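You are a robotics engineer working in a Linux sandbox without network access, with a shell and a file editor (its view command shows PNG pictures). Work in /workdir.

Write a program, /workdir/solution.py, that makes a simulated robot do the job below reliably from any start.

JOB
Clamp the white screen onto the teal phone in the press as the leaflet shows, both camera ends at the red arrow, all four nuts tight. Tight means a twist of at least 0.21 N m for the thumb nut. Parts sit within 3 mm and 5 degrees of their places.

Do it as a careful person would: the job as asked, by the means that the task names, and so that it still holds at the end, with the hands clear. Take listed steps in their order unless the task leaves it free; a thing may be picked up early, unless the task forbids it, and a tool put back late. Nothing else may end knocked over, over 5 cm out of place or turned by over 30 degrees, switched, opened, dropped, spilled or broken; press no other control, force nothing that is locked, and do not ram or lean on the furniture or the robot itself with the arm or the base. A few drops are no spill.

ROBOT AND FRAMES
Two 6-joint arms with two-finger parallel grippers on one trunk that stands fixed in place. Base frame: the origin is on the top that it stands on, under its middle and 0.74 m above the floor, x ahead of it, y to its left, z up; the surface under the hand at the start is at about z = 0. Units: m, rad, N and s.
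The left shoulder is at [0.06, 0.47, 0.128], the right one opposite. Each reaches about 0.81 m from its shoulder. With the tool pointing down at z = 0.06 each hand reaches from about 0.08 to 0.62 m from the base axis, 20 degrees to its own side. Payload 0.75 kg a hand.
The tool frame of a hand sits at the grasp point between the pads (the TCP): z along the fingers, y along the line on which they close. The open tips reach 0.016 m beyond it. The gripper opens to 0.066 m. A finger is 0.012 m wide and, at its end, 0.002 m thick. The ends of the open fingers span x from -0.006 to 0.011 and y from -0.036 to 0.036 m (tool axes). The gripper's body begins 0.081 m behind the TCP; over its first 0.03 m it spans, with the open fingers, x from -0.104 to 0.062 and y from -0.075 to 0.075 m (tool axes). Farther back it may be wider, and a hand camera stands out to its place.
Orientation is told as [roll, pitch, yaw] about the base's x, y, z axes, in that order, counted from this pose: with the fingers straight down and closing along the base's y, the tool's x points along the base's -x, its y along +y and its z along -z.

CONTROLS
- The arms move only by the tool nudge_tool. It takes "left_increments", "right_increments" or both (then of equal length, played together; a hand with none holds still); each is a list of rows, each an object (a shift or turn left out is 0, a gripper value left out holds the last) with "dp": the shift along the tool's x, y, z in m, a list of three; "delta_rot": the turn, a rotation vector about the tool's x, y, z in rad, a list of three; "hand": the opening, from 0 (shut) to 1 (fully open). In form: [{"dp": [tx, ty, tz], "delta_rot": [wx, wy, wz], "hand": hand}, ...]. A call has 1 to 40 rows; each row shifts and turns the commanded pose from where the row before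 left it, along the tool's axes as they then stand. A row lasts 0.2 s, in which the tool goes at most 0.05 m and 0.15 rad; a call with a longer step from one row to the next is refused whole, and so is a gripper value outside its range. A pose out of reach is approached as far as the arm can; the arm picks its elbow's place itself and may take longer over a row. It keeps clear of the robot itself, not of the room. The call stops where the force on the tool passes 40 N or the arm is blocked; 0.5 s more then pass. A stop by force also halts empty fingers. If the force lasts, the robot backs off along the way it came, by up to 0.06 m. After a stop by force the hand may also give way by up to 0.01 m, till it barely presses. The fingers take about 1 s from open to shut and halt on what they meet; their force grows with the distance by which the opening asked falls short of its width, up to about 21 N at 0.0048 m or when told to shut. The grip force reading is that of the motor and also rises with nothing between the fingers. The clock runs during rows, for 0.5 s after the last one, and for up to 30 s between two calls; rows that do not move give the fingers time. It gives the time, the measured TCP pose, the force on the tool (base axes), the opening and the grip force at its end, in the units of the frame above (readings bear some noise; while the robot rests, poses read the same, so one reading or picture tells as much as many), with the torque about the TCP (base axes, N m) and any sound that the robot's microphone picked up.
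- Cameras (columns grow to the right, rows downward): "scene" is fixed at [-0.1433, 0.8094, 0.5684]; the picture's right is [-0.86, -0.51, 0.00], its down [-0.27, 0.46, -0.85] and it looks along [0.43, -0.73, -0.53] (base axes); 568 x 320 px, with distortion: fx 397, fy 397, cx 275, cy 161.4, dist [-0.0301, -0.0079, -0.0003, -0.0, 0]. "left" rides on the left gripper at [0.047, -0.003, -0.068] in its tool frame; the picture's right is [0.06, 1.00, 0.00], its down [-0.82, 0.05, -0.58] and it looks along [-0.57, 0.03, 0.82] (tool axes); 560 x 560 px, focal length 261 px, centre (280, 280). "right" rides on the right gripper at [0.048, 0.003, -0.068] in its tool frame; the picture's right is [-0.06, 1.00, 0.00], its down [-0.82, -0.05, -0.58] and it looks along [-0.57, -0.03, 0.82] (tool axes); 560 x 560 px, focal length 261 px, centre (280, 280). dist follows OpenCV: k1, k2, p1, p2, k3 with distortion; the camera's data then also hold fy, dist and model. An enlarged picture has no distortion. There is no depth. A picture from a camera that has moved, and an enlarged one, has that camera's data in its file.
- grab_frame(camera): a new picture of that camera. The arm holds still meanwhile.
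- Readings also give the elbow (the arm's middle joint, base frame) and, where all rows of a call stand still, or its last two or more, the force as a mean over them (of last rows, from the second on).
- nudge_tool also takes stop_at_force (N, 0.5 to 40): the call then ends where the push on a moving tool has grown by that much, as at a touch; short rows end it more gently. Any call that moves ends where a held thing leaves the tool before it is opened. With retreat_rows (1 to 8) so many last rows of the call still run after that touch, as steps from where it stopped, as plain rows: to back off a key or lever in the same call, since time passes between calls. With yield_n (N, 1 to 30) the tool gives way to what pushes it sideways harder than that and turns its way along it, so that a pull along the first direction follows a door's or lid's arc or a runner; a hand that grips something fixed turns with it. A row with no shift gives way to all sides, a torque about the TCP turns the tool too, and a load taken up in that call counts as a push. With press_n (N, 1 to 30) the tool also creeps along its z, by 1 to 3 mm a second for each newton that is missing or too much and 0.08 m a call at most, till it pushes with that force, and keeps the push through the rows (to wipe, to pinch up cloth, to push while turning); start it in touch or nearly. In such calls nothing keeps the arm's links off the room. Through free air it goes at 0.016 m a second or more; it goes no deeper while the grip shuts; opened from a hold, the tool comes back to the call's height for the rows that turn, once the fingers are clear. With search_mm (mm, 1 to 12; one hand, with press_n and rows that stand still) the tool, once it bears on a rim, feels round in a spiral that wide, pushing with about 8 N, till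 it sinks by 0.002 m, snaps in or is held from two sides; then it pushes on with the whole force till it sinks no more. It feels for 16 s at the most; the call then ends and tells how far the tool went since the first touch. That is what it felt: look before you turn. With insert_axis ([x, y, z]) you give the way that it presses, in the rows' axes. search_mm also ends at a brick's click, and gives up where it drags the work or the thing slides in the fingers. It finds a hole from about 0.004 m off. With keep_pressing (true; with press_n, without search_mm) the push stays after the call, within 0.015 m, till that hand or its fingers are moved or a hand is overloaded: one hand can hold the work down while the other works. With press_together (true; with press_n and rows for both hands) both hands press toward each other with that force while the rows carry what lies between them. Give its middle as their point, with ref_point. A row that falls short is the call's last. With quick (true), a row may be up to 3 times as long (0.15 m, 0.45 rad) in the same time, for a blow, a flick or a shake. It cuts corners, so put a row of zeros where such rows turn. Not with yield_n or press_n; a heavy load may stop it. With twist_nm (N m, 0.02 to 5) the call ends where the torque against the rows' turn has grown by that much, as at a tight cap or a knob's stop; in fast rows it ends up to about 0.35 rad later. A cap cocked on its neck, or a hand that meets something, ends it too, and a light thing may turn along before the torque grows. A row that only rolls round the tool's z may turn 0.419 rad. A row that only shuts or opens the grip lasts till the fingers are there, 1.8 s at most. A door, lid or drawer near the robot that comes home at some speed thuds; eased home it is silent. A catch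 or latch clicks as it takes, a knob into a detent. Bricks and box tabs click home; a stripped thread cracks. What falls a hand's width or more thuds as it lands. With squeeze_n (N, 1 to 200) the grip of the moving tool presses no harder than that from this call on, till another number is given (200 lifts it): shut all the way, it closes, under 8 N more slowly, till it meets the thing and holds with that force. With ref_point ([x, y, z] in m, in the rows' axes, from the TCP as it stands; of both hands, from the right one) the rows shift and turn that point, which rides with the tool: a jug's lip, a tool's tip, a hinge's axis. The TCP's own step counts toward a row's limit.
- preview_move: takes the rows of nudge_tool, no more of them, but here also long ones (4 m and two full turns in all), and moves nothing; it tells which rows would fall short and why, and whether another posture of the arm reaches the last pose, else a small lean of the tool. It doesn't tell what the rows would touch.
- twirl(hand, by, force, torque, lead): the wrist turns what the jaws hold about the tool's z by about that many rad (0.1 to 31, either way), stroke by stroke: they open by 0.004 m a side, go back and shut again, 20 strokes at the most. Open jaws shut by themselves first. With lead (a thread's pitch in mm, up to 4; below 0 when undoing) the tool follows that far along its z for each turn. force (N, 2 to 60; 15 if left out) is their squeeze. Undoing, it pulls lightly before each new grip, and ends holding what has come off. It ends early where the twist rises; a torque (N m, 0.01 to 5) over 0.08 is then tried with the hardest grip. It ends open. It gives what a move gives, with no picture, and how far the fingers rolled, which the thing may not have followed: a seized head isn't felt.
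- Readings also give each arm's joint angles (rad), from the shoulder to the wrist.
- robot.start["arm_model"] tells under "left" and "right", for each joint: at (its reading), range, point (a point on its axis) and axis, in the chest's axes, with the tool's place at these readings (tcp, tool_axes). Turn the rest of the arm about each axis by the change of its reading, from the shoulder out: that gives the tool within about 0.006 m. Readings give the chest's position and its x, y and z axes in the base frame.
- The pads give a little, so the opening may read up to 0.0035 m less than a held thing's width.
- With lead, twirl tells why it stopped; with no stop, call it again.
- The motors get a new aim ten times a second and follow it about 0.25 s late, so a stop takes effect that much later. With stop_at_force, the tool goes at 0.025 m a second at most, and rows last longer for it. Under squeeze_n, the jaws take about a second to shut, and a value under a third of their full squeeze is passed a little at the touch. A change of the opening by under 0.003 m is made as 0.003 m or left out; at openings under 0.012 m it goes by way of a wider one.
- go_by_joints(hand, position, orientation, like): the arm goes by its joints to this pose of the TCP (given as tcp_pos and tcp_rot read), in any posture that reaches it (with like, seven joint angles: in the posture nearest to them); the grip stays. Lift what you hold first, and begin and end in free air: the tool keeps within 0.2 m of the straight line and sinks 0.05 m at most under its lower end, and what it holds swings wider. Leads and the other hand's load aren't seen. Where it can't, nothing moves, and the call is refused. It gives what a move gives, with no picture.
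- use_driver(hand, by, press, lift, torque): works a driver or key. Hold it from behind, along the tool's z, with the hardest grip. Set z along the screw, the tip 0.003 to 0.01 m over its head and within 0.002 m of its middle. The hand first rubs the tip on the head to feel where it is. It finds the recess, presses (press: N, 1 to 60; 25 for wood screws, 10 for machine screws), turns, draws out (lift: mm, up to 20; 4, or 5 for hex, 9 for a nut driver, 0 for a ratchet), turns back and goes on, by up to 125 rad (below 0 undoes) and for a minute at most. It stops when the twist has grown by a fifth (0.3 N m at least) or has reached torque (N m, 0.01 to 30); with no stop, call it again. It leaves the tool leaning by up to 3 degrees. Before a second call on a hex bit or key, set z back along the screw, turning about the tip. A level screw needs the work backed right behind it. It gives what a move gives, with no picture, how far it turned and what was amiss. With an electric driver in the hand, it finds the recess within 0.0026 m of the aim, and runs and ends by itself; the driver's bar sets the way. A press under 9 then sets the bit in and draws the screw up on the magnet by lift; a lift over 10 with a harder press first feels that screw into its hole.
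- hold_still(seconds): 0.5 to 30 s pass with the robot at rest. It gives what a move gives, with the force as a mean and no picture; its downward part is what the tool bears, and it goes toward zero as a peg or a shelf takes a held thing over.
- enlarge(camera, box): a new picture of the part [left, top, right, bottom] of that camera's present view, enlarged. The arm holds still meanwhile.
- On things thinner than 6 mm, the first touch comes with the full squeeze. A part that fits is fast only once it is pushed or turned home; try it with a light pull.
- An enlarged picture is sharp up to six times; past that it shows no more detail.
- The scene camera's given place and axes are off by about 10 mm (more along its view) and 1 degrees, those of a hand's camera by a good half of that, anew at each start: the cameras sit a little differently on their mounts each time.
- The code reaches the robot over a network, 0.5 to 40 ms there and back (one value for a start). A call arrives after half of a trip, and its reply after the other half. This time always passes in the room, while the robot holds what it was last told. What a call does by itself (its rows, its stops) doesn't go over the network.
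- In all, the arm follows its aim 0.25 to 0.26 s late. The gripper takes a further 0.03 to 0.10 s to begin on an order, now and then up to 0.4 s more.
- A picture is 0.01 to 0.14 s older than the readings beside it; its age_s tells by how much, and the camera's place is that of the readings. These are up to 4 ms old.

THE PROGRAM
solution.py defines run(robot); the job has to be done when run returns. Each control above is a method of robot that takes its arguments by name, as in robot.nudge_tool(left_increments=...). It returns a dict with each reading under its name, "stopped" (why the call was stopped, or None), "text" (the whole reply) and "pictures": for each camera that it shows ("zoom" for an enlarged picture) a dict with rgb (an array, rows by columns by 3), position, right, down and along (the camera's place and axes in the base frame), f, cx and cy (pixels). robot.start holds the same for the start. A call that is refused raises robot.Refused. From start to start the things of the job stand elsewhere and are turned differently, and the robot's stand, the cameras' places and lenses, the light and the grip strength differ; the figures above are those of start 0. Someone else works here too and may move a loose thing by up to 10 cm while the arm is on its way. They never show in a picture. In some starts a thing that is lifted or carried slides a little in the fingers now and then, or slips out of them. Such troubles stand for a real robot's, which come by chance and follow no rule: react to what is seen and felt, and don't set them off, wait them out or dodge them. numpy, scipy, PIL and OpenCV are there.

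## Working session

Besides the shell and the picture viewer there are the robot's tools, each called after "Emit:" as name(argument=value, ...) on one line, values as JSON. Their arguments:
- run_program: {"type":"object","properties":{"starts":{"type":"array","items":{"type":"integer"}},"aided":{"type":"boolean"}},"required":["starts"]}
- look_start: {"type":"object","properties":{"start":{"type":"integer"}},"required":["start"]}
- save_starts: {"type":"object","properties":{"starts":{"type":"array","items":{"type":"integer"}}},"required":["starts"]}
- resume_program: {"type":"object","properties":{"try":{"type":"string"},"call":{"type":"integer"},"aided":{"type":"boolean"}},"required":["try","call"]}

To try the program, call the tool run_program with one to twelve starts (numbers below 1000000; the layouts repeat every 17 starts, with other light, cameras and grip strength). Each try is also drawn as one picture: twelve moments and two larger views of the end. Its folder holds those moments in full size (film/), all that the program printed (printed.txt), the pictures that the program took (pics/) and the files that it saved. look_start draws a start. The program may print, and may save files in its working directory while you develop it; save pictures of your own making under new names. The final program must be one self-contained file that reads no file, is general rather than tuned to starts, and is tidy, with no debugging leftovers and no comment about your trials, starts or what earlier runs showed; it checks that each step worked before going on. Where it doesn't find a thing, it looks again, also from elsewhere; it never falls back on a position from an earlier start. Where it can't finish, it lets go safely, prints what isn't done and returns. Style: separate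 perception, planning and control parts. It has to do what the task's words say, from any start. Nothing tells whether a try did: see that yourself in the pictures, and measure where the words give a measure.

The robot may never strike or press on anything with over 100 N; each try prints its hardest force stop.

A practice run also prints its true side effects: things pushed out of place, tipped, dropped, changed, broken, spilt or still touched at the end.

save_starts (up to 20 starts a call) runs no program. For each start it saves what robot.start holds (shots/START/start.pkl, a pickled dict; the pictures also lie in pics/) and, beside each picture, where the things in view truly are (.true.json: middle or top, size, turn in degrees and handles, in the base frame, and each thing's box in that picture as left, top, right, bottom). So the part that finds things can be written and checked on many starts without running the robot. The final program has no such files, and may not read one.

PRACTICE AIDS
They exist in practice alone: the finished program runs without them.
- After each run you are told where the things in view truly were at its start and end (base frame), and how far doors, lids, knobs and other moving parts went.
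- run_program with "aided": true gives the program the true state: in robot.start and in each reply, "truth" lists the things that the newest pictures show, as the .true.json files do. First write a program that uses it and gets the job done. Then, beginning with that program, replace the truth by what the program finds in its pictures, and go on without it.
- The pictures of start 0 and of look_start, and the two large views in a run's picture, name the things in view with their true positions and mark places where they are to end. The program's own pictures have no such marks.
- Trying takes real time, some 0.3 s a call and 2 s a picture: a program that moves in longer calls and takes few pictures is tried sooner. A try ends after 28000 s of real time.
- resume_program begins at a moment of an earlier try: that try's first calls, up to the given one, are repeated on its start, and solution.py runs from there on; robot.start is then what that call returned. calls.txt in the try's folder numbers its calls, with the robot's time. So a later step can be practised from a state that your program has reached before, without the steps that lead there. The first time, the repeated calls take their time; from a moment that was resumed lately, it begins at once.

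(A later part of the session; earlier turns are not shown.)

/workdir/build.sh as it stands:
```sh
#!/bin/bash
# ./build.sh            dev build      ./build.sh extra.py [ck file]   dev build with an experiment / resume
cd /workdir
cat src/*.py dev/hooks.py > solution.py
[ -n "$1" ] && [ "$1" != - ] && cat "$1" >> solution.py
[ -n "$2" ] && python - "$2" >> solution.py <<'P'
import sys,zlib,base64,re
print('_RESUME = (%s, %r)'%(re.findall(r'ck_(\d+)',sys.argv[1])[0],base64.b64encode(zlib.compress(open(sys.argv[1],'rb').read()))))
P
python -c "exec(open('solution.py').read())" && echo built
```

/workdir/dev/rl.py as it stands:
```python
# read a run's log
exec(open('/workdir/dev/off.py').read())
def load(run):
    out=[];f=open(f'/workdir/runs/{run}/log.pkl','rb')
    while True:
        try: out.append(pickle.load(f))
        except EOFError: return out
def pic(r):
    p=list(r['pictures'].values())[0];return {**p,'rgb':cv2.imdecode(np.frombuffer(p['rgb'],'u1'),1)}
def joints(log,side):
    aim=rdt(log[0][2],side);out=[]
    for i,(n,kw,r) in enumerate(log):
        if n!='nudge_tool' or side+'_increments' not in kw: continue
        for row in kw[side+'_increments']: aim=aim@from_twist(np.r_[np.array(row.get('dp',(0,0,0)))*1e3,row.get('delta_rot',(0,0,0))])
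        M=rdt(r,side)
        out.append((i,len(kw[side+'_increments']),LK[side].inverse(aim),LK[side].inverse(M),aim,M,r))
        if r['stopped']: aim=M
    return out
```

```bash
cd /workdir && cat src/e_planning.py; cat dev/hooks.py; cat tmp/o.sh
```

```text
# ======================================================================================
# Planning
# ======================================================================================

WIDE_OPEN, NUT_OPEN, STUD_OPEN = 66.0, 40.0, 30.0
EASY_REACH, DRAG_LIMITS = 562, (47, 0.38)
TRAVEL_HEIGHT = 72.0
TILTS = np.radians([0, 6, -6, 12, -12, 18, -18, 24, -24, 30, -30])


@dataclass
class Grip:
    """How a kind is held.

    `spots` are the places between the pads with the way the hand faces, `tips` the height of
    the fingertips over the thing's bottom, `spare` how much wider than the thing the fingers
    open, and `entry` how far over its seat it first meets what guides it in. `pushes` are the
    places on its top where a fingertip can push it home. The `weight` is in newtons.
    """
    width: float
    spots: list
    tips: float
    spare: float
    squeeze: float
    entry: float
    pushes: np.ndarray
    weight: float = 0.0


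def flat_grip(kind):
    walls = BASE_TOP - POCKET_DEPTH + BLOCK_HEIGHT
    pushes = [(60, 0), (-60, 0), (0, 27), (0, -27)] if kind is BEZEL else grid((-42, 42), (-18, 18))
    return Grip(58, [(0, 0, 0), (0, 0, np.pi)], -5.0, 8, 12, walls - seats_of(kind)[0][2, 3],
                np.array(pushes))


GRIPS = {
    BLOCK: Grip(24, [(8, 0, 0), (8, 0, np.pi), (0, 8, np.pi / 2), (0, 8, -np.pi / 2)],
                11.0, 14, 200, POCKET_DEPTH, np.array([(9, 9), (9, -8), (-8, 9)])),
    SLEEVE: Grip(17.9, [(0, 0, k * TURN / 12) for k in range(12)], 10.0, 16, 200,
                 STUD_TOP - BASE_TOP, np.zeros((1, 2))),
    NUT: Grip(27, [(0, 0, (k + 0.5) * TURN / 12) for k in range(12)], 3.5, 14, 200,
              STUD_TOP - NUT_SEAT, np.zeros((1, 2))),
    PLATE: Grip(20.5, [(0, 0, 0), (0, 0, np.pi)], 16.0, 20, 200, STUD_TOP - PLATE_SEAT,
                grid((-62, 62), (-42, 42)), 6.0),
    **{kind: flat_grip(kind) for kind in FLATS},
}


def grasps(kind, tilt, ahead=PAD_CENTRE):
    """The tool's poses in a thing's frame that hold it with this tilt, `ahead` of the hand's axis."""
    grip = GRIPS[kind]
    contact = (ahead, 0, FINGER_TIP - min(kind.height - grip.tips, 14) / 2)
    for x, y, facing in grip.spots:
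        axes = tool_axes(facing, tilt)
        lowest = transform(pose(rotation=axes), finger_corners(0, 1))[:, 2].min()
        yield pose((*((x, y) - (axes @ contact)[:2]), grip.tips - lowest), axes)


def rise_over(kind, place):
    """How far over a pose a thing travels; the higher, the more its weight makes the arm sag."""
    return max(TRAVEL_HEIGHT + 2.5 * GRIPS[kind].weight - place[2, 3], 25)


def footed(kind, place):
    """A pose, raised so that fingertips which reach below the thing just clear what it lies on."""
    return raised(place, max(0, 2 - GRIPS[kind].tips))


def turns_of(kind, place):
    """All poses in which a thing looks as it does at `place`."""
    count = round(TURN / kind.period) if kind.period else 12
    return [place @ level_pose(0, 0, 0, k * TURN / count) for k in range(count)]


def dragged(press, stud, way):
    """Where the press slides when one of its studs is drawn a short way over the table."""
    arm, friction_radius = press[:2, :2] @ stud[:2], 95.0
    turn = (arm[0] * way[1] - arm[1] * way[0]) / (friction_radius ** 2 + arm @ arm)
    shift = way - turn * np.array([-arm[1], arm[0]])
    return level_pose(*press[:2, 3] + shift, 0, yaw_of(press) + turn)


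def box_points(x0, x1, half_y, z0, z1):
    return np.array(list(itertools.product(np.linspace(x0, x1, 4), np.linspace(-half_y, half_y, 5),
                                           np.linspace(z0, z1, 3))))


def finger_points():
    """Points all over the hull of one shut finger."""
    sections = finger_corners(0, 1).reshape(3, 4, 3)[:, [0, 1, 3, 2]]
    points = []
    for back in (0, 3, 6, 10, 14, 19, 24, 30, 38, 48, 60, 75):
        share = np.interp(back, (0, 38, 75), (0, 1, 2))
        k = min(int(share), 1)
        ring = sections[k] + (share - k) * (sections[k + 1] - sections[k])
        for start, end in zip(ring, np.roll(ring, 1, 0)):
            points += list(np.linspace(start, end, int(norm(end - start) / 6) + 2)[:-1])
    return np.array(points)


FINGER_POINTS = finger_points()
BODY_POINTS = np.vstack([box_points(-35, 35, 75, -130, -81), box_points(-104, -30, 30, -111, -81),
                         box_points(-130, -30, 30, -165, -105), box_points(30, 62, 24, -111, -58),
                         box_points(-40, 40, 40, -230, -130)])
BODY_MARGIN = 8.0


@dataclass
class Transfer:
    """One arm takes a part with `grasp`, the tool's pose in the part, to the pose `goal`.

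    With `seat` given, that is the goal in the press's frame; otherwise it lies on the table.
    """
    cost: float
    side: str
    part: Part
    grasp: np.ndarray
    goal: np.ndarray
    seat: np.ndarray = None


class Planner:
    """Chooses arms, grasps and ways that are within reach and clear of everything known."""

    def __init__(self, world):
        self.world, self.calibration = world, world.calibration
        self.failures = []

    def clearance(self, tool, gap, without=(), carried=None):
        """The least distance of the hand, and of what it carries, from the things around."""
        finger = FINGER_POINTS + (0, gap / 2, 0)
        points = [finger, finger * (1, -1, 1), BODY_POINTS]
        margins = [np.zeros(2 * len(finger)), np.full(len(BODY_POINTS), BODY_MARGIN)]
        if carried:
            points.append(transform(carried.hold, carried.kind.outline))
            margins.append(np.zeros(len(carried.kind.outline)))
        points, margins = transform(tool, np.vstack(points)), np.concatenate(margins)
        least = 30.0
        for kind, place in self.world.things(without):
            local = transform(inv(place), points)
            near = (norm(local[:, :2], axis=1) < kind.radius + 30) & (local[:, 2] < kind.height + 30)
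            if near.any():
                least = min(least, (kind.shape.distance(local[near]) - margins[near]).min())
        return least

    def strain(self, side, tool):
        """How awkward a pose is for an arm; infinite when it cannot be had."""
        q = self.calibration.joints(side, tool)
        if q is None or (q < Linkage.LOW + 0.1).any() or (q > Linkage.HIGH - 0.1).any():
            return np.inf
        bend = q[2] - Linkage.ELBOW_BEND
        if bend < 0.25 or q[4] < 0.3:
            return np.inf
        return 14 * max(0, 0.9 - bend) ** 2 + 0.04 * q[5] ** 2 + max(0, abs(q[5]) - 2.5)

    def descent_cost(self, side, tool, rise, gap, without):
        """The cost of coming straight down to a pose from `rise` above it."""
        cost = max(self.strain(side, raised(tool, height)) for height in (0, rise))
        if cost == np.inf:
            return cost
        room = self.clearance(tool, gap, without)
        if room < 1.0 or self.clearance(raised(tool, rise), WIDE_OPEN, without) < 1.0:
            return np.inf
        from_stand = STAND.shape.distance(transform(tool, BODY_POINTS)).min()
        repeats = sum(side == other and norm(to_twist(inv(tool) @ failed) * (1, 1, 1, 100, 100, 100)) < 15
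                      for other, failed in self.failures)
        return cost + 0.25 * max(0, 4.5 - room) ** 2 + max(0, 35 - from_stand) / 10 + 1.5 * repeats

    def push(self, point, without):
        """The arm and tool pose that best set the shut fingertips on a point, or None."""
        options = []
        for side, tilt, k in itertools.product(SHOULDERS, TILTS[:7], range(8)):
            axes = tool_axes(k * TURN / 8, tilt)
            tool = pose(point - axes @ (PAD_CENTRE, 0, FINGER_TIP), axes)
            options.append((self.descent_cost(side, tool, 45, 0, without) + 10 * tilt ** 2, side, tool))
        cost, side, tool = min(options, key=lambda option: option[0])
        return (side, tool) if cost < np.inf else None

    def transfer(self, parts, goals, tilts=TILTS):
        """The best way to bring any of these parts to any of these poses, or None."""
        kind = parts[0].kind
        grip, best, known = GRIPS[kind], None, {}

        def cost_at(side, place, grasp, gap, without):
            tool = footed(kind, place) @ grasp
            key = side, (tool.round(2) + 0.0).tobytes()
            if key not in known:
                known[key] = self.descent_cost(side, tool, rise_over(kind, place), gap, without)
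            return known[key] * (1 + grip.weight / 4)

        for tilt in tilts:
            leaning = 6 * tilt ** 2
            if best and best.cost < leaning:
                break
            for side, grasp in itertools.product(SHOULDERS, grasps(kind, tilt, 1.2 if kind is NUT else PAD_CENTRE)):
                take, part = min(((cost_at(side, p.place, grasp, grip.width + grip.spare, [p]), p)
                                  for p in parts), key=lambda entry: entry[0])
                if take == np.inf:
                    continue
                for goal in (turn for goal in goals for turn in turns_of(kind, goal)):
                    cost = leaning + take + cost_at(side, goal, grasp, grip.width + 6, [part])
                    if cost < (best.cost if best else np.inf):
                        best = Transfer(cost, side, part, grasp, goal)
        return best

    def fitting(self, parts, seats):
        """The next transfer toward a seat: straight there, or to a handier place on the table."""
        press = self.calibration.press()
        goals = [press @ seat for seat in seats]
        tilts = TILTS[:1] if parts[0].kind is NUT else TILTS
        direct = self.transfer(parts, goals, tilts)
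        if direct is None or direct.cost > 1.6:
            by_table = self.hand_over(parts, goals, tilts)
            if by_table and (direct is None or by_table.cost + 1.5 < direct.cost):
                return by_table
        if direct:
            direct.seat = inv(press) @ direct.goal
        return direct

    def turning(self, side, place):
        """The tool's pose on a nut with the last joint at zero, and the range in which that joint
        can turn there; None if this arm cannot work the nut."""
        tool = levelled(place) @ next(grasps(NUT, 0, 0))
        q = self.calibration.joints(side, tool)
        if q is None:
            return None
        tool = tool @ level_pose(0, 0, 0, -q[5])
        if self.strain(side, raised(tool, rise_over(NUT, place))) == np.inf:
            return None
        angles = np.linspace(-2.62, 2.62, 21)
        free = [self.clearance(tool @ level_pose(0, 0, 0, angle), NUT_OPEN, [BASE, *self.world.parts]) > 2
                for angle in angles]
        runs = [list(run) for clear, run in itertools.groupby(range(21), free.__getitem__) if clear]
        longest = max(runs, key=len, default=[])
        return (tool, angles[longest[0]], angles[longest[-1]]) if len(longest) > 6 else None

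    def turner(self, place):
        """The arm that works a nut at this pose best, or None."""
        able = [side for side in SHOULDERS if self.turning(side, place)]
        return min(able, key=lambda side: norm(place[:2, 3] - SHOULDERS[side][:2]), default=None)

    def stretch(self, press):
        """How far the arms have to reach for the farthest stud of the press at this pose."""
        studs = transform(press, np.c_[STUD * CORNERS, np.zeros(4)])
        return np.min([norm((studs - self.calibration.shoulder(side))[:, :2], axis=1)
                       for side in SHOULDERS], axis=0).max()

    def room_round_press(self, press):
        """How far the press at this pose would be from the other things."""
        return min(BASE.shape.distance(transform(inv(press) @ place, kind.outline) * (1, 1, 0)).min()
                   for kind, place in self.world.things([BASE]))

    def stud_grasp(self, places, stud):
        """The arm and the grasp in the press's frame that hold a stud at these poses, or None.

        It is best drawn by the face of a pad, and across the arm rather than along it.
        """
        options = []
        for side, tilt, k in itertools.product(SHOULDERS, TILTS[::2] * -1, range(12)):
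            axes = tool_axes(k * TURN / 12, tilt)
            grasp = pose(stud - axes @ (PAD_CENTRE, 0, FINGER_TIP - 7), axes)
            cost = sum(self.descent_cost(side, place @ grasp, 45, STUD_OPEN, [BASE]) for place in places)
            first, last = places[0] @ grasp, places[-1] @ grasp
            way, outward = (last - first)[:3, 3], (first[:3, 3] - SHOULDERS[side]) / 450
            cost += (abs(way @ first[:3, 0]) + abs(way @ outward) * norm(outward) ** 3) / norm(way)
            options.append((cost + 6 * tilt ** 2, side, grasp))
        cost, side, grasp = min(options, key=lambda option: option[0])
        return (side, grasp) if cost < 12 else None

    def drag(self, home):
        """How to drag the bare press by a stud so that all its studs come within easy reach.

        Returns the arm, its grasp and the poses that the press passes through, or None if
        nothing is to be gained. The press stays within `DRAG_LIMITS` of `home`.
        """
        press, options = self.calibration.press(), []
        for corner, way in itertools.product(CORNERS, circle(4, 48)):
            stud, places = np.r_[STUD * corner, BASE_TOP + 14], [press]
            for _ in range(20):
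                places = [*places, dragged(places[-1], stud, way)]
                away = inv(home) @ places[-1]
                if norm(away[:2, 3]) > DRAG_LIMITS[0] or abs(yaw_of(away)) > DRAG_LIMITS[1]:
                    break
                cost = max(self.stretch(places[-1]), EASY_REACH - 16) + 0.3 * len(places)
                options.append((cost, stud, places))
        needed = min(15, self.room_round_press(press) - 2)
        for cost, stud, places in sorted(options, key=lambda option: option[0]):
            if cost > self.stretch(press) - 2:
                break
            if all(self.room_round_press(place) > needed for place in places[::-3]):
                choice = self.stud_grasp((press, places[-1]), stud)
                if choice:
                    return *choice, places
        return None

    def free_spots(self, part, near):
        """Places on the table with room all round for a part and the fingers, nearest first."""
        spots = grid(range(120, 500, 20), range(-420, 421, 20))
        spots = spots[np.argsort(norm(spots - near, axis=1))]
        points = np.c_[spots, np.ones(len(spots))]
        room = np.min([kind.shape.distance(transform(inv(levelled(place, 0)), points))
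                       for kind, place in self.world.things([part])], axis=0)
        return spots[room > part.kind.radius + 22]

    def resting_place(self, side, part, tool):
        """Where an arm can set down the part that it holds: where it lay before, or in a free place."""
        kind, yaw = part.kind, yaw_of(tool @ part.hold)
        spots = self.free_spots(part, 0.7 * tool[:2, 3] + 0.3 * np.array(SHOULDERS[side][:2]))
        goals = [level_pose(*spot, 0, yaw) for spot in spots[:60:3]]
        if tilt_of(part.place) < 0.01 and abs(part.place[2, 3] - kind.rest) < 3:
            goals.insert(0, levelled(part.place, kind.rest))
        for goal in goals:
            if self.descent_cost(side, footed(kind, goal) @ inv(part.hold), rise_over(kind, goal),
                                 GRIPS[kind].width + 7, ()) < 3:
                return goal
        return None

    def hand_over(self, parts, goals, tilts):
        """A transfer to a spot on the table from which an arm reaches a goal well."""
        part, best = min(parts, key=lambda p: abs(p.place[1, 3])), None
        yaws = np.arange(4) * TURN / 8 if part.kind not in (NUT, SLEEVE) else (0,)
        for near in ((200, 0), (200, -70), (200, 70), (300, -260), (300, 260)):
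            for spot, yaw in itertools.product(self.free_spots(part, near)[:1], yaws):
                first = self.transfer([part], [level_pose(*spot, 0, yaw)])
                if first is None or best and first.cost > best.cost:
                    continue
                before, part.place = part.place, first.goal
                second = self.transfer([part], goals, tilts)
                part.place = before
                if second and (best is None or first.cost + second.cost < best.cost):
                    first.cost += second.cost
                    best = first
            if best and best.cost < 0.6:
                break
        return best

    def route(self, side, start, end, gap):
        """Joint angles along a clear way from one posture to another, or None."""
        linkage = self.calibration.linkages[side]

        def leg(a, b):
            heights = [linkage.forward(q)[2, 3] for q in (a, b)]
            travel = max(abs(b - a).max() / 0.09, abs(b - a)[0] / 0.06, 1)
            path = []
            for share in np.linspace(0, 1, int(np.ceil(travel)) + 1)[1:]:
                q = a + share * (b - a)
                tool = linkage.forward(q)
                sag = np.interp(share, (0, 1), heights) - tool[2, 3]
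                level = linkage.inverse(raised(tool, sag)) if sag > 0 else None
                path.append(q if level is None else level)
            return path

        def lifted(q, height):
            tool = linkage.forward(q)
            inward = np.r_[linkage.shoulder[:2] - tool[:2, 3], 0] / 600
            for pull in range(0, 200, 20):
                higher = linkage.inverse(shifted(raised(tool, height), pull * inward))
                if higher is not None and higher[2] > 0.55:
                    return higher
            return q

        def room(q):
            return self.clearance(self.calibration.tool(side, q), gap, (), self.world.carried())

        needed = min(8.0, room(start) - 1, room(end) - 1)
        turn = np.clip((start[0] + end[0]) / 2, -1, 1)
        inner = linkage.inverse(pose(linkage.shoulder + rot_z(turn) @ (260, 0, 90), tool_axes(turn)))
        for stops in ([], *([lifted(start, h), lifted(end, h)] for h in (35, 90)),
                      [lifted(start, 50), inner, lifted(end, 50)]):
            stops = [start, *stops, end]
            path = [q for a, b in zip(stops, stops[1:]) for q in leg(a, b)]
            if all(room(q) >= needed for q in path):
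                return path
        return None

    def viewpoint(self, side, target, distance, swing=0.0, tilt=0.0):
        """Joint angles at which the camera sees a point below its fingertips, or None.

        The hand faces away from its shoulder, but for `swing`.
        """
        away = np.subtract(target, SHOULDERS[side])
        eye = self.calibration.mount(side)[:3, 3]
        for more, ahead in itertools.product((0, 0.2, 0.4), (0.22, 0.4)):
            axes = tool_axes(np.arctan2(away[1], away[0]) + swing, tilt + more)
            tool = pose(target - axes @ (eye + distance * np.array([-np.sin(ahead), 0, np.cos(ahead)])),
                        axes)
            if self.strain(side, tool) < np.inf and self.clearance(tool, WIDE_OPEN) > 15:
                return self.calibration.joints(side, tool)
        return None

    def outlook(self, side, bearing, radius, height, tilt):
        """Joint angles with the tool at a bearing toward the other arm, in degrees like `tilt`."""
        turn = np.radians(bearing if side == "right" else -bearing)
        spot = (*SHOULDERS[side][:2], height) + rot_z(turn) @ (radius, 0, 0)
        return self.calibration.linkages[side].inverse(pose(spot, tool_axes(turn, np.radians(tilt))))


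# ---- development hooks ----
import time, pickle, io, os, sys, traceback, base64, zlib
np.set_printoptions(precision=2, suppress=True, linewidth=200)
_LOG = []
_STATE = {"calls": 0, "time": 0.0, "out": None}


def note(*args):
    print("[%d %.0fs]" % (_STATE["calls"], _STATE["time"]), *[round(float(a), 2) if isinstance(a, float) else a for a in args], file=_STATE["out"] or sys.stdout, flush=True)


def show(s):
    return 'None' if s is None else 'sup %.2f col %.2f seen %.2f' % (s.support, s.colour, s.seen)


def error(a, b):
    return np.r_[(a - b)[:3, 3], np.degrees(Rotation.from_matrix(a[:3, :3] @ b[:3, :3].T).as_rotvec())]


class _Pickler(pickle.Pickler):
    def persistent_id(self, obj):
        if isinstance(obj, Kind):
            return obj.name
        if isinstance(obj, _Recorder):
            return "robot"
        if isinstance(obj, type) and obj in (Job, Arm, World, Planner, Calibration, Linkage, Part, Transfer):
            return "class " + obj.__name__
        if isinstance(obj, np.ndarray) and obj.ndim == 3 and obj.dtype == np.uint8:
            return "rgb %d" % obj.shape[0]


def dump_job(job):
    f = io.BytesIO()
    _Pickler(f, 2).dump(job)
    return f.getvalue()


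def load_job(data, robot):
    class U(pickle.Unpickler):
        def persistent_load(self, name):
            if name == "robot":
                return robot
            if name.startswith("class "):
                return globals()[name[6:]]
            if name.startswith("rgb "):
                return np.zeros((int(name[4:]),) * 2 + (3,), np.uint8)
            return [k for k in list(globals().values()) if isinstance(k, Kind) and k.name == name][0]
    job = U(io.BytesIO(data)).load()
    job.world.fixtures = dict(job.world.fixtures)
    return job


def checkpoint(job):
    if _STATE["out"]:
        open("ck_%d.pkl" % _STATE["calls"], "wb").write(dump_job(job))
    note("checkpoint")


def _slim(r):
    r = dict(r)
    r["pictures"] = {k: {**p, "rgb": cv2.imencode(".png", p["rgb"])[1].tobytes()} for k, p in (r.get("pictures") or {}).items()}
    return r


class _Recorder:
    def __init__(self, robot):
        self._robot, self.start, self.Refused = robot, robot.start, robot.Refused
        self._file = open("log.pkl", "wb")
        pickle.dump(("start", {}, _slim(robot.start)), self._file)

    def __getattr__(self, name):
        def call(**kw):
            _STATE["calls"] += 1
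            r = getattr(self._robot, name)(**kw)
            _STATE["time"] = r.get("time", _STATE["time"])
            if r.get("truth"):
                _STATE["truth"] = r["truth"]
            pickle.dump((name, kw, _slim(r)), self._file)
            self._file.flush()
            odd = [l for l in r["text"].split("\n") if any(w in l for w in ("sound", "reach", "left the")) and "stopped in" not in l]
            if odd or r["stopped"]:
                note("ODD", name, r["stopped"], odd)
            return r
        return call


_RESUME = None


def _main(job):
    job.work()


def run(robot):
    _STATE["out"] = open("out.txt", "w")
    robot = _Recorder(robot)
    began = time.time()
    try:
        if _RESUME:
            _STATE["calls"] = _RESUME[0]
            job = load_job(zlib.decompress(base64.b64decode(_RESUME[1])), robot)
        else:
            job = Job(robot)
        _main(job)
    except Exception:
        note(traceback.format_exc())
        print(traceback.format_exc().strip().split("\n")[-1])
    note("end; real %.0f s, cpu %.0f s" % (time.time() - began, time.process_time()))


def truth(name, near=None):
    T = [t for t in _STATE.get("truth", []) if name in t["name"]]
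    if near is not None:
        T.sort(key=lambda t: norm(np.array(t["centre"]) * 1e3 - near))
    return [(np.array(t["centre"]) * 1e3, t["yaw"], t["tilt"], t["foot_top_z"]) for t in T[:1]]


def brief(r):
    return [l for l in r["text"].split("\n") if not l.startswith(("left", "right_tcp", "right_joint", "right_elbow", "right_wrist", "right_f", "right_g", "chest", "time"))]
Arm.load = 0.0
#!/bin/bash
# o.sh RUN first last [grep]
grep -v "ODD nudge_tool None" /workdir/runs/$1/out.txt | awk -F'[][ ]' -v a=$2 -v b=$3 '$2>=a && $2<=b' | grep -E "${4:-.}" | sed 's/array//g;s/  */ /g;s/(the readings.*//;s/; the commanded.*//' | cut -c1-140
```

```bash
cd /workdir && ./build.sh && cp -r src src_029 && free -m && df -h /workdir | tail -1
```

```text
built
               total        used        free      shared  buff/cache   available
Mem:            3984         398        3131          13         687        3586
Swap:              0           0           0
/dev/vda        252G  4.8G   77G   6% /
```

Emit:
run_program(starts=[1,2,6,7,8], aided=true)

```text
start 1: the program ran to its end; ended at 1623 s after 1220 calls; force stops 0; side effects: none; picture: runs/029_start1/film.png
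truly, at the start (base frame, m): press base middle [0.295, -0.046, 0.028], turned 107.0 degrees; silicone pad middle [0.222, 0.226, 0.013], turned -97.0 degrees; teal phone body middle [0.24, 0.375, 0.014], turned -97.0 degrees; screen bezel middle [0.309, 0.215, 0.012], turned -97.0 degrees; white touch screen middle [0.328, 0.364, 0.012], turned -97.0 degrees; yellow cushion middle [0.396, 0.204, 0.014], turned -97.0 degrees; corner block middle [0.524, -0.48, 0.012], turned -55.0 degrees; spacer sleeve middle [0.181, -0.388, 0.011], turned 82.0 degrees; corner block middle [0.134, -0.023, 0.012], turned -109.0 degrees; spacer sleeve middle [0.434, -0.097, 0.011], turned -72.0 degrees; corner block middle [0.374, -0.345, 0.012], turned -140.0 degrees; spacer sleeve middle [0.113, -0.135, 0.011], turned 120.0 degrees; corner block middle [0.377, -0.444, 0.012], turned -166.0 degrees; spacer sleeve middle [0.085, -0.089, 0.011], turned -34.0 degrees; pressure plate middle [0.47, -0.29, 0.02], turned -90.0 degrees; thumb nut middle [0.299, -0.238, 0.008], turned -53.0 degrees
truly, at the end (base frame, m): press base middle [0.295, -0.047, 0.028], turned 107.0 degrees; pressure plate middle [0.295, -0.048, 0.059], turned -73.0 degrees; thumb nut middle [0.364, -0.116, 0.057], turned -61.0 degrees; thumb nut middle [0.226, 0.022, 0.057], turned -80.0 degrees; thumb nut middle [0.314, 0.049, 0.057], turned -27.0 degrees; thumb nut middle [0.276, -0.143, 0.057], turned -128.0 degrees; phone parts rest middle [0.314, 0.29, 0.006], turned -97.0 degrees

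start 2: the program ran to its end; ended at 1668 s after 1272 calls; force stops 0; side effects: none; picture: runs/029_start2/film.png
truly, at the start (base frame, m): press base middle [0.365, -0.02, 0.028], turned -90.0 degrees; silicone pad middle [0.211, 0.207, 0.013], turned -93.0 degrees; teal phone body middle [0.218, 0.357, 0.014], turned -93.0 degrees; screen bezel middle [0.299, 0.203, 0.012], turned -93.0 degrees; white touch screen middle [0.306, 0.353, 0.012], turned -93.0 degrees; yellow cushion middle [0.387, 0.199, 0.014], turned -93.0 degrees; corner block middle [0.477, -0.011, 0.012], turned -9.0 degrees; spacer sleeve middle [0.131, -0.359, 0.011], turned 26.0 degrees; corner block middle [0.232, -0.017, 0.012], turned -152.0 degrees; spacer sleeve middle [0.242, 0.057, 0.011], turned 7.0 degrees; corner block middle [0.165, -0.067, 0.012], turned -104.0 degrees; spacer sleeve middle [0.265, -0.396, 0.011], turned 160.0 degrees; corner block middle [0.196, -0.197, 0.012], turned 12.0 degrees; spacer sleeve middle [0.393, -0.452, 0.011], turned -56.0 degrees; pressure plate middle [0.454, -0.275, 0.02], turned -87.0 degrees; thumb nut middle [0.24, -0.07, 0.008], turned -76.0 degrees
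truly, at the end (base frame, m): press base middle [0.365, -0.02, 0.028], turned -90.0 degrees; spacer sleeve middle [0.319, 0.066, 0.029], turned 4.0 degrees; pressure plate middle [0.365, -0.019, 0.059], turned -90.0 degrees; thumb nut middle [0.318, 0.066, 0.057], turned -21.0 degrees; thumb nut middle [0.41, 0.066, 0.057], turned -172.0 degrees; thumb nut middle [0.319, -0.106, 0.057], turned 178.0 degrees; thumb nut middle [0.411, -0.106, 0.057], turned 106.0 degrees; phone parts rest middle [0.298, 0.278, 0.006], turned -93.0 degrees

start 6: the program ran to its end; ended at 1553 s after 1157 calls; force stops 0; side effects: none; picture: runs/029_start6/film.png
truly, at the start (base frame, m): press base middle [0.365, -0.03, 0.028], turned -90.0 degrees; silicone pad middle [0.244, 0.199, 0.013], turned -79.0 degrees; teal phone body middle [0.217, 0.347, 0.014], turned -79.0 degrees; screen bezel middle [0.331, 0.216, 0.012], turned -79.0 degrees; white touch screen middle [0.303, 0.363, 0.012], turned -79.0 degrees; yellow cushion middle [0.417, 0.232, 0.014], turned -79.0 degrees; corner block middle [0.369, -0.178, 0.012], turned -174.0 degrees; spacer sleeve middle [0.231, -0.034, 0.011], turned -8.0 degrees; corner block middle [0.397, -0.31, 0.012], turned 63.0 degrees; spacer sleeve middle [0.217, -0.261, 0.011], turned -137.0 degrees; corner block middle [0.269, -0.276, 0.012], turned -28.0 degrees; spacer sleeve middle [0.109, -0.189, 0.011], turned -20.0 degrees; corner block middle [0.415, -0.382, 0.012], turned -171.0 degrees; spacer sleeve middle [0.149, -0.119, 0.011], turned 13.0 degrees; pressure plate middle [0.589, -0.363, 0.02], turned 163.0 degrees; thumb nut middle [0.467, -0.201, 0.008], turned 62.0 degrees
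truly, at the end (base frame, m): press base middle [0.364, -0.031, 0.028], turned -91.0 degrees; pressure plate middle [0.364, -0.03, 0.059], turned -91.0 degrees; thumb nut middle [0.319, 0.056, 0.057], turned 84.0 degrees; thumb nut middle [0.411, 0.055, 0.057], turned 116.0 degrees; thumb nut middle [0.409, -0.117, 0.057], turned -149.0 degrees; thumb nut middle [0.317, -0.116, 0.057], turned 41.0 degrees; phone parts rest middle [0.313, 0.289, 0.006], turned -79.0 degrees

start 7: the program ran to its end; ended at 629 s after 286 calls; force stops 0; side effects: none; picture: runs/029_start7/film.png
truly, at the start (base frame, m): press base middle [0.3, -0.032, 0.028], turned -5.0 degrees; silicone pad middle [0.241, 0.189, 0.013], turned -86.0 degrees; teal phone body middle [0.23, 0.338, 0.014], turned -86.0 degrees; screen bezel middle [0.329, 0.195, 0.012], turned -86.0 degrees; white touch screen middle [0.318, 0.344, 0.012], turned -86.0 degrees; yellow cushion middle [0.416, 0.201, 0.014], turned -86.0 degrees; corner block middle [0.44, 0.042, 0.012], turned -60.0 degrees; spacer sleeve middle [0.056, 0.092, 0.011], turned -122.0 degrees; corner block middle [0.366, -0.197, 0.012], turned 115.0 degrees; spacer sleeve middle [0.223, -0.323, 0.011], turned -139.0 degrees; corner block middle [0.112, -0.138, 0.012], turned -152.0 degrees; spacer sleeve middle [-0.008, -0.321, 0.011], turned 79.0 degrees; corner block middle [0.121, 0.059, 0.012], turned 37.0 degrees; pressure plate middle [0.527, -0.294, 0.02], turned -173.0 degrees; thumb nut middle [0.328, -0.14, 0.008], turned 28.0 degrees; thumb nut middle [0.288, -0.203, 0.008], turned -58.0 degrees
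truly, at the end (base frame, m): press base middle [0.292, -0.017, 0.028], turned 0.0 degrees; silicone pad middle [0.241, 0.189, 0.013], turned -86.0 degrees; teal phone body middle [0.23, 0.338, 0.014], turned -86.0 degrees; screen bezel middle [0.329, 0.195, 0.012], turned -86.0 degrees; white touch screen middle [0.318, 0.344, 0.012], turned -86.0 degrees; yellow cushion middle [0.416, 0.201, 0.014], turned -86.0 degrees; corner block middle [0.35, 0.009, 0.024], turned 1.0 degrees; spacer sleeve middle [0.056, 0.092, 0.011], turned -122.0 degrees; corner block middle [0.234, 0.008, 0.024], turned 90.0 degrees; spacer sleeve middle [0.223, -0.323, 0.011], turned -139.0 degrees; corner block middle [0.234, -0.042, 0.024], turned 180.0 degrees; corner block middle [0.158, 0.102, 0.012], turned 0.0 degrees; spacer sleeve middle [0.14, -0.198, 0.011], turned -3.0 degrees; pressure plate middle [0.527, -0.294, 0.02], turned -173.0 degrees; thumb nut middle [0.328, -0.14, 0.008], turned 28.0 degrees; thumb nut middle [0.288, -0.203, 0.008], turned -58.0 degrees
<run_path>.Trouble: the work does not get on

start 8: the program ran to its end; ended at 1658 s after 1267 calls; force stops 1, the hardest at 40 N; side effects: none; picture: runs/029_start8/film.png
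truly, at the start (base frame, m): press base middle [0.339, 0.08, 0.028], turned -96.0 degrees; silicone pad middle [0.278, 0.292, 0.013], turned -83.0 degrees; teal phone body middle [0.26, 0.441, 0.014], turned -83.0 degrees; screen bezel middle [0.365, 0.303, 0.012], turned -83.0 degrees; white touch screen middle [0.347, 0.451, 0.012], turned -83.0 degrees; yellow cushion middle [0.453, 0.313, 0.014], turned -83.0 degrees; corner block middle [0.337, -0.116, 0.012], turned 29.0 degrees; spacer sleeve middle [0.502, -0.029, 0.011], turned 82.0 degrees; corner block middle [0.208, -0.283, 0.012], turned -66.0 degrees; spacer sleeve middle [0.461, -0.021, 0.011], turned 125.0 degrees; corner block middle [0.159, 0.128, 0.012], turned -164.0 degrees; spacer sleeve middle [0.122, 0.076, 0.011], turned 74.0 degrees; corner block middle [0.191, 0.012, 0.012], turned -45.0 degrees; spacer sleeve middle [0.456, -0.347, 0.011], turned 85.0 degrees; pressure plate middle [0.461, -0.181, 0.02], turned -87.0 degrees; thumb nut middle [0.235, -0.072, 0.008], turned 6.0 degrees
truly, at the end (base frame, m): press base middle [0.337, 0.081, 0.028], turned -95.0 degrees; pressure plate middle [0.338, 0.082, 0.059], turned -96.0 degrees; thumb nut middle [0.391, 0.162, 0.057], turned 77.0 degrees; thumb nut middle [0.299, 0.171, 0.057], turned 180.0 degrees; thumb nut middle [0.374, -0.009, 0.057], turned 132.0 degrees; thumb nut middle [0.283, 0.0, 0.057], turned 3.0 degrees; phone parts rest middle [0.352, 0.377, 0.006], turned -83.0 degrees
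```

```bash
cd /workdir; for s in 1 2 6 7 8; do echo "== $s"; tmp/o.sh 029_start$s 0 9999 "TROUBLE|DONE|TWIST|SLID|PUSH|ODD|stretch|end;|Error" ; done
```

```text
== 1
[69 123s] stretch 489.32 [0. 0. 0. 0. 0. 0.] False
[117 199s] hold [ 1.14 0.12 1.79 -0.22 4.44 -0.63] gap 23.0 SLID
[127 214s] ODD nudge_tool stopped in row 3 (right hand): it sank and bears again, or is held from two sides
[232 362s] hold [-2.06 0.02 0.77 -0.55 0.52 -0.1 ] gap 57.4 SLID
[310 450s] TROUBLE the bezel is not in its seat
[350 502s] PUSH [275.34 11.41 42.58] 12.58
[398 566s] hold [-3.16 -0.04 1.13 0.43 -0.11 0.16] gap 56.2 SLID
[479 665s] hold [ 0.09 0.03 -2.01 0.13 0.46 -0.01] gap 16.6 SLID
[714 964s] TWIST 0.41
[826 1117s] TWIST 0.43
[941 1269s] TWIST 0.4
[1112 1488s] TWIST 0.41
[1138 1524s] TWIST 0.43
[1165 1553s] TWIST 0.43
[1189 1584s] TWIST 0.44
[1214 1612s] TWIST 0.46
[1220 1623s] DONE
[1220 1623s] end; real 2097 s, cpu 133 s
== 2
[63 107s] stretch 545.67 [0. 0. 0. 0. 0. 0.] False
[189 298s] ODD nudge_tool stopped in row 3 (right hand): it sank and bears again, or is held from two sides
[207 329s] hold [-2.83 -0.01 1.68 0.07 0.27 0.2 ] gap 57.5 SLID
[210 334s] hold [ 3.03 -0.08 5. -0.25 1.32 0.27] gap 57.5 SLID
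[241 369s] hold [-1.49 0.36 -1.69 0.15 -0.09 0.26] gap 57.7 SLID
[244 374s] hold [ 1.31 0.01 4.12 -0.46 0.07 -0.14] gap 57.7 SLID
[262 395s] PUSH [387.86 -68.9 37.66] 9.66
[353 507s] hold [-3.53 -0.21 1.21 -0.5 -0.1 0.1 ] gap 56.4 SLID
[560 770s] hold [-0.81 -0.08 -1.94 0.73 0.13 6.52] gap 25.0 SLID
[690 919s] TWIST 0.41
[797 1065s] TWIST 0.41
[980 1299s] TWIST 0.45
[1021 1366s] TROUBLE the nut sits askew in the fingers
[1058 1410s] hold [ 1.56 -0.03 2.9 0.12 0.43 4.15] gap 26.8 SLID
[1159 1533s] TWIST 0.35
[1184 1564s] TWIST 0.43
[1209 1594s] TWIST 0.47
[1234 1621s] TWIST 0.47
[1266 1657s] TWIST 0.44
[1272 1668s] DONE
[1272 1668s] end; real 2149 s, cpu 136 s
== 6
[63 110s] stretch 541.03 [0. 0. 0. 0. 0. 0.] False
[118 198s] ODD nudge_tool stopped in row 3 (right hand): it sank and bears again, or is held from two sides
[148 239s] ODD nudge_tool stopped in row 3 (right hand): it sank and bears again, or is held from two sides
[196 305s] hold [-2.66 -0. 0.2 -0.47 -0.27 -0. ] gap 57.4 SLID
[217 331s] PUSH [380.39 -71.99 36.62] 15.12
[325 464s] hold [-3.85 0. 2.73 0.17 -0.08 -0.29] gap 56.0 SLID
[613 835s] TWIST 0.42
[721 988s] TWIST 0.4
[775 1067s] hold [ 0.51 -0.04 2.26 0.15 1.19 -1.5 ] gap 27.0 SLID
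[877 1189s] TWIST 0.39
[1036 1409s] TWIST 0.4
[1065 1447s] TWIST 0.49
[1092 1477s] TWIST 0.42
[1123 1514s] TWIST 0.42
[1151 1543s] TWIST 0.43
[1157 1553s] DONE
[1157 1553s] end; real 2240 s, cpu 119 s
== 7
[69 122s] stretch 572.99 [0. 0. 0. 0. 0. 0.] ('right', 7)
[93 171s] stretch 547.84 [-7.28 14.86 0. 0. 0. 5.25] False
[118 204s] ODD nudge_tool stopped in row 3 (right hand): it sank and bears again, or is held from two sides
[286 629s] end; real 463 s, cpu 111 s
== 8
[63 106s] stretch 560.67 [0. 0. 0. 0. 0. 0.] False
[542 733s] ODD nudge_tool stopped in row 3 (right hand): it sank and bears again, or is held from two sides
[655 886s] TWIST 0.43
[783 1058s] TWIST 0.41
[934 1251s] TWIST 0.41
[982 1323s] ODD nudge_tool stopped in row 3 (left hand): the force on the tool passed its limit at 40 N 
[982 1323s] TROUBLE stopped in row 3 (left hand): the force on the tool passed its limit at 40 N 
[1125 1506s] TWIST 0.43
[1164 1548s] TWIST 0.44
[1194 1583s] TWIST 0.49
[1234 1621s] TWIST 0.53
[1261 1647s] TWIST 0.44
[1267 1658s] DONE
[1267 1658s] end; real 2175 s, cpu 143 s
```

```bash
cd /workdir && tmp/o.sh 029_start7 0 9999 | head -150
```

```text
[69 122s] checkpoint
[69 122s] stretch 572.99 [0. 0. 0. 0. 0. 0.] ('right', 7)
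[73 149s] press [ 0.05 -0.05 0.11 -0.05 0.08 -0.01]
[93 171s] check press [1.6 1.53 0. 0. 0. 1.12] [(([292., -17., 28.]), 0.0, 0, [0.0, 0.056])]
[93 171s] stretch 547.84 [-7.28 14.86 0. 0. 0. 5.25] False
[93 171s] PLAN corner block right cost 0.06 tilt 0 seat [236.29 4.31]
[101 182s] take corner block at [ 366.26 -200.75 0.01] err [ 0.28 0.43 0.29 0.13 0.07 -0.25]
[105 186s] hold [ 0.01 -0.06 -0.53 -0.13 0. 0.51] gap 23.0 
[106 190s] arrived [ 0.46 -1.8 -3.9 -0.58 -0.5 0.1 ] bend 1.0
[108 190s] hold [ 0.88 0.01 1.12 0.01 2.87 -0.02] gap 23.0 
[110 191s] press [ 0.1 0.02 -0.04 0.07 0.06 0.05]
[113 194s] press [ 0.05 -0.01 0.12 0.11 0.08 -0.02]
[115 195s] hold [ 0.01 -0.04 -0.04 0.08 -0.01 0.1 ] gap 23.0 
[115 195s] ready [ 0.94 -0.02 13.61 -0.88 -0.38 0.29] [-4.38 -0.09 27.96]
[116 196s] above [-0.26 0.02 7.77 -0.12 0.05 -0.24]
[117 198s] try [-0.04 0.36 5.09 0.47 -0.32 -0.16]
[118 204s] ODD nudge_tool stopped in row 3 (right hand): it sank and bears again, or is held from two sides
[118 204s] in [-0.15 0.25 0.18 0.34 -0.19 0.1 ]
[118 204s] down [-0.15 0.25 0.18 0.34 -0.19 0.1 ]
[123 209s] RESULT corner block sup 0.86 col 0.95 seen 0.92 [ 0.19 0.31 0.9 0.12 -0.37 0.19]
[123 209s] checkpoint
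[123 209s] PLAN corner block right cost 0.09 tilt 0 seat [236.94 -46.67]
[131 220s] take corner block at [ 114.67 -140.73 0.23] err [-0.24 0.9 0.74 0.09 -0.34 0.27]
[135 224s] hold [-0.03 0.04 -0.58 0.11 -0.07 0.02] gap 23.0 
[136 227s] arrived [-1.06 -1.44 -3.2 -0.51 0.5 -0.19] bend 1.27
[138 228s] hold [ 0.03 -0.01 -0.08 0.04 -0.07 -0.03] gap 23.0 
[140 229s] press [-0.26 -0. -0.12 0.06 0.1 -0.04]
[143 231s] press [-0.16 0.18 -0.13 0.01 0.11 0.04]
[145 232s] hold [ 0.06 0.03 -0.12 -0.08 0.04 -0.01] gap 23.0 
[145 232s] ready [ 0.44 -0.29 13.07 -0.22 -0.03 0.24] [-5.27 0.06 27.13]
[148 236s] above [ 0.27 -0.38 9.17 0.07 -0.11 0.4 ]
[149 238s] try [ 0.18 0.18 0.41 0.17 0.18 -0.45]
[149 238s] in [ 0.18 0.18 0.41 0.17 0.18 -0.45]
[149 238s] down [ 0.18 0.18 0.41 0.17 0.18 -0.45]
[154 243s] RESULT corner block sup 0.90 col 0.89 seen 0.92 [-0.05 -0. 0.99 -0.45 -0.31 -1.03]
[154 243s] checkpoint
[154 243s] PLAN corner block left cost 0.66 tilt 18 seat [353.64 4.1 ]
[163 261s] take corner block at [441.91 36.89 0.55] err [-0.9 0.63 -5.65 0.12 -0.07 -0.02]
[167 265s] hold [ 0.46 -0.06 -0.93 -0.08 0.07 0.07] gap 23.2 
[168 269s] arrived [ 3.1 -0.38 2.76 -0.4 -0.77 0.21] bend 0.89
[170 270s] hold [-0.13 0.01 1.85 -0.31 -3.09 -0.09] gap 23.0 
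[172 271s] press [-0.31 0.51 0.45 -0.01 0.08 -0.09]
[175 273s] press [-0.21 0.12 0.41 -0.03 0.16 -0.07]
[177 274s] hold [-0.05 -0.08 0.04 0.17 -0.13 0.01] gap 23.0 
[177 274s] ready [-0.54 2.62 12.67 0.35 0.18 0.21] [13.24 -0.12 20.83]
[180 278s] above [-0.78 0.23 8.7 0.09 -0.23 -0.13]
[181 280s] try [-0.39 0.21 0.62 0.03 -0.06 0.05]
[181 280s] in [-0.39 0.21 0.62 0.03 -0.06 0.05]
[181 280s] down [-0.39 0.21 0.62 0.03 -0.06 0.05]
[186 285s] RESULT corner block sup 0.91 col 0.95 seen 0.92 [-0.18 0.25 1.28 0.79 -0.27 0.45]
[186 285s] checkpoint
[186 285s] PLAN corner block left cost 1.03 tilt 6 table [160. 100.]
[194 303s] take corner block at [123.86 57.44 0.73] err [-0.92 0.02 0.46 0.25 0.14 0.09]
[198 307s] hold [ 0.18 -0.21 -0.27 -0.05 -0.03 -0.33] gap 23.0 
[201 311s] hold [ 0.01 -0.02 -0.05 0.06 -0.01 0.04] gap 23.0 
[206 319s] checkpoint
[206 319s] PLAN corner block right cost 0.66 tilt 18 seat [353.12 -45.58]
[210 331s] PLAN corner block left cost 1.31 tilt 24 seat [353.12 -45.58]
[214 345s] PLAN corner block right cost 0.66 tilt 18 seat [353.12 -45.58]
[218 358s] PLAN corner block left cost 1.90 tilt 18 seat [353.12 -45.58]
[222 380s] PLAN corner block right cost 0.66 tilt 18 seat [353.12 -45.58]
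[226 393s] PLAN corner block left cost 1.31 tilt 24 seat [353.12 -45.58]
[230 407s] PLAN corner block right cost 0.66 tilt 18 seat [353.12 -45.58]
[234 421s] PLAN corner block left cost 1.86 tilt 18 seat [353.12 -45.58]
[238 442s] PLAN corner block right cost 0.66 tilt 18 seat [353.12 -45.58]
[242 456s] PLAN corner block left cost 1.82 tilt 18 seat [353.12 -45.58]
[246 477s] PLAN corner block right cost 0.66 tilt 18 seat [353.12 -45.58]
[250 491s] PLAN corner block left cost 1.31 tilt 24 seat [353.12 -45.58]
[254 505s] PLAN corner block right cost 0.66 tilt 18 seat [353.12 -45.58]
[258 518s] PLAN corner block left cost 1.31 tilt 24 seat [353.12 -45.58]
[262 532s] PLAN corner block right cost 0.66 tilt 18 seat [353.12 -45.58]
[266 545s] PLAN corner block left cost 1.32 tilt 18 seat [353.12 -45.58]
[270 559s] PLAN corner block right cost 0.66 tilt 18 seat [353.12 -45.58]
[274 573s] PLAN corner block left cost 1.83 tilt 18 seat [353.12 -45.58]
[278 594s] PLAN corner block right cost 0.66 tilt 18 seat [353.12 -45.58]
[282 607s] PLAN corner block left cost 1.85 tilt 18 seat [353.12 -45.58]
[286 629s] Traceback (most recent call last):
[286 629s] end; real 463 s, cpu 111 s
```

```bash
cd /workdir && cat dev/ck.py; cat tmp/v.py; python tmp/v.py 029_start7 3 500 210 214 218
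```

```text
exec(open('/workdir/dev/rl.py').read())
exec(open('/workdir/dev/hooks.py').read())
def job_at(run,n): return load_job(open(f'/workdir/runs/{run}/ck_{n}.pkl','rb').read(),None)
import re
_logs={}
def offset(run):
    m=re.findall(r'_RESUME = \((\d+)',open(f'/workdir/runs/{run}/solution.py').read());return int(m[0]) if m else 0
def entry(run,call):
    if run not in _logs: _logs.clear();_logs[run]=load(run),offset(run)
    log,off=_logs[run];return log[min(call-off,len(log)-1)]
def view_at(run,call,world=None):
    while entry(run,call)[0] not in('grab_frame','enlarge'): call-=1
    n,kw,r=entry(run,call);a=kw['camera'];k=call
    while a+'_tcp_pos' not in entry(run,k)[2]: k-=1
    p=entry(run,k)[2];v=View(pic(r),a,LK[a].inverse(rdt(p,a)),p[a+'_finger_gap']*1e3)
    return world.prepare(v) if world else v
def job_before(run,call):
    ns=sorted(int(re.findall(r'ck_(\d+)',f)[0]) for f in glob.glob(f'/workdir/runs/{run}/ck_*.pkl'))
    return job_at(run,max([n for n in ns if n<=call] or ns[:1]))
# v.py RUN ncols size idx...   (idx = call number as in out.txt; shows the last picture at or before it)
exec(open('/workdir/dev/rl.py').read())
import re
run=sys.argv[1];log=load(run);off=int(re.findall(r'\[(\d+) ',open(f'/workdir/runs/{run}/out.txt').readline())[0]) if '_RESUME = (' in open(f'/workdir/runs/{run}/solution.py').read() else 0
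if off: off=int(re.findall(r'_RESUME = \((\d+)',open(f'/workdir/runs/{run}/solution.py').read())[0])
S=int(sys.argv[3]);ims=[]
for a in sys.argv[4:]:
    i=min(int(a)-off,len(log)-1)
    while not log[i][2]['pictures']: i-=1
    im=cv2.resize(np.ascontiguousarray(pic(log[i][2])['rgb'][::-1,::-1]),(S,S),interpolation=cv2.INTER_AREA);im=(255*(im/255)**.8).astype('u1')
    cv2.putText(im,str(i+off),(5,25),0,0.8,(255,0,0),2);ims.append(im)
montage(ims,int(sys.argv[2]))
```

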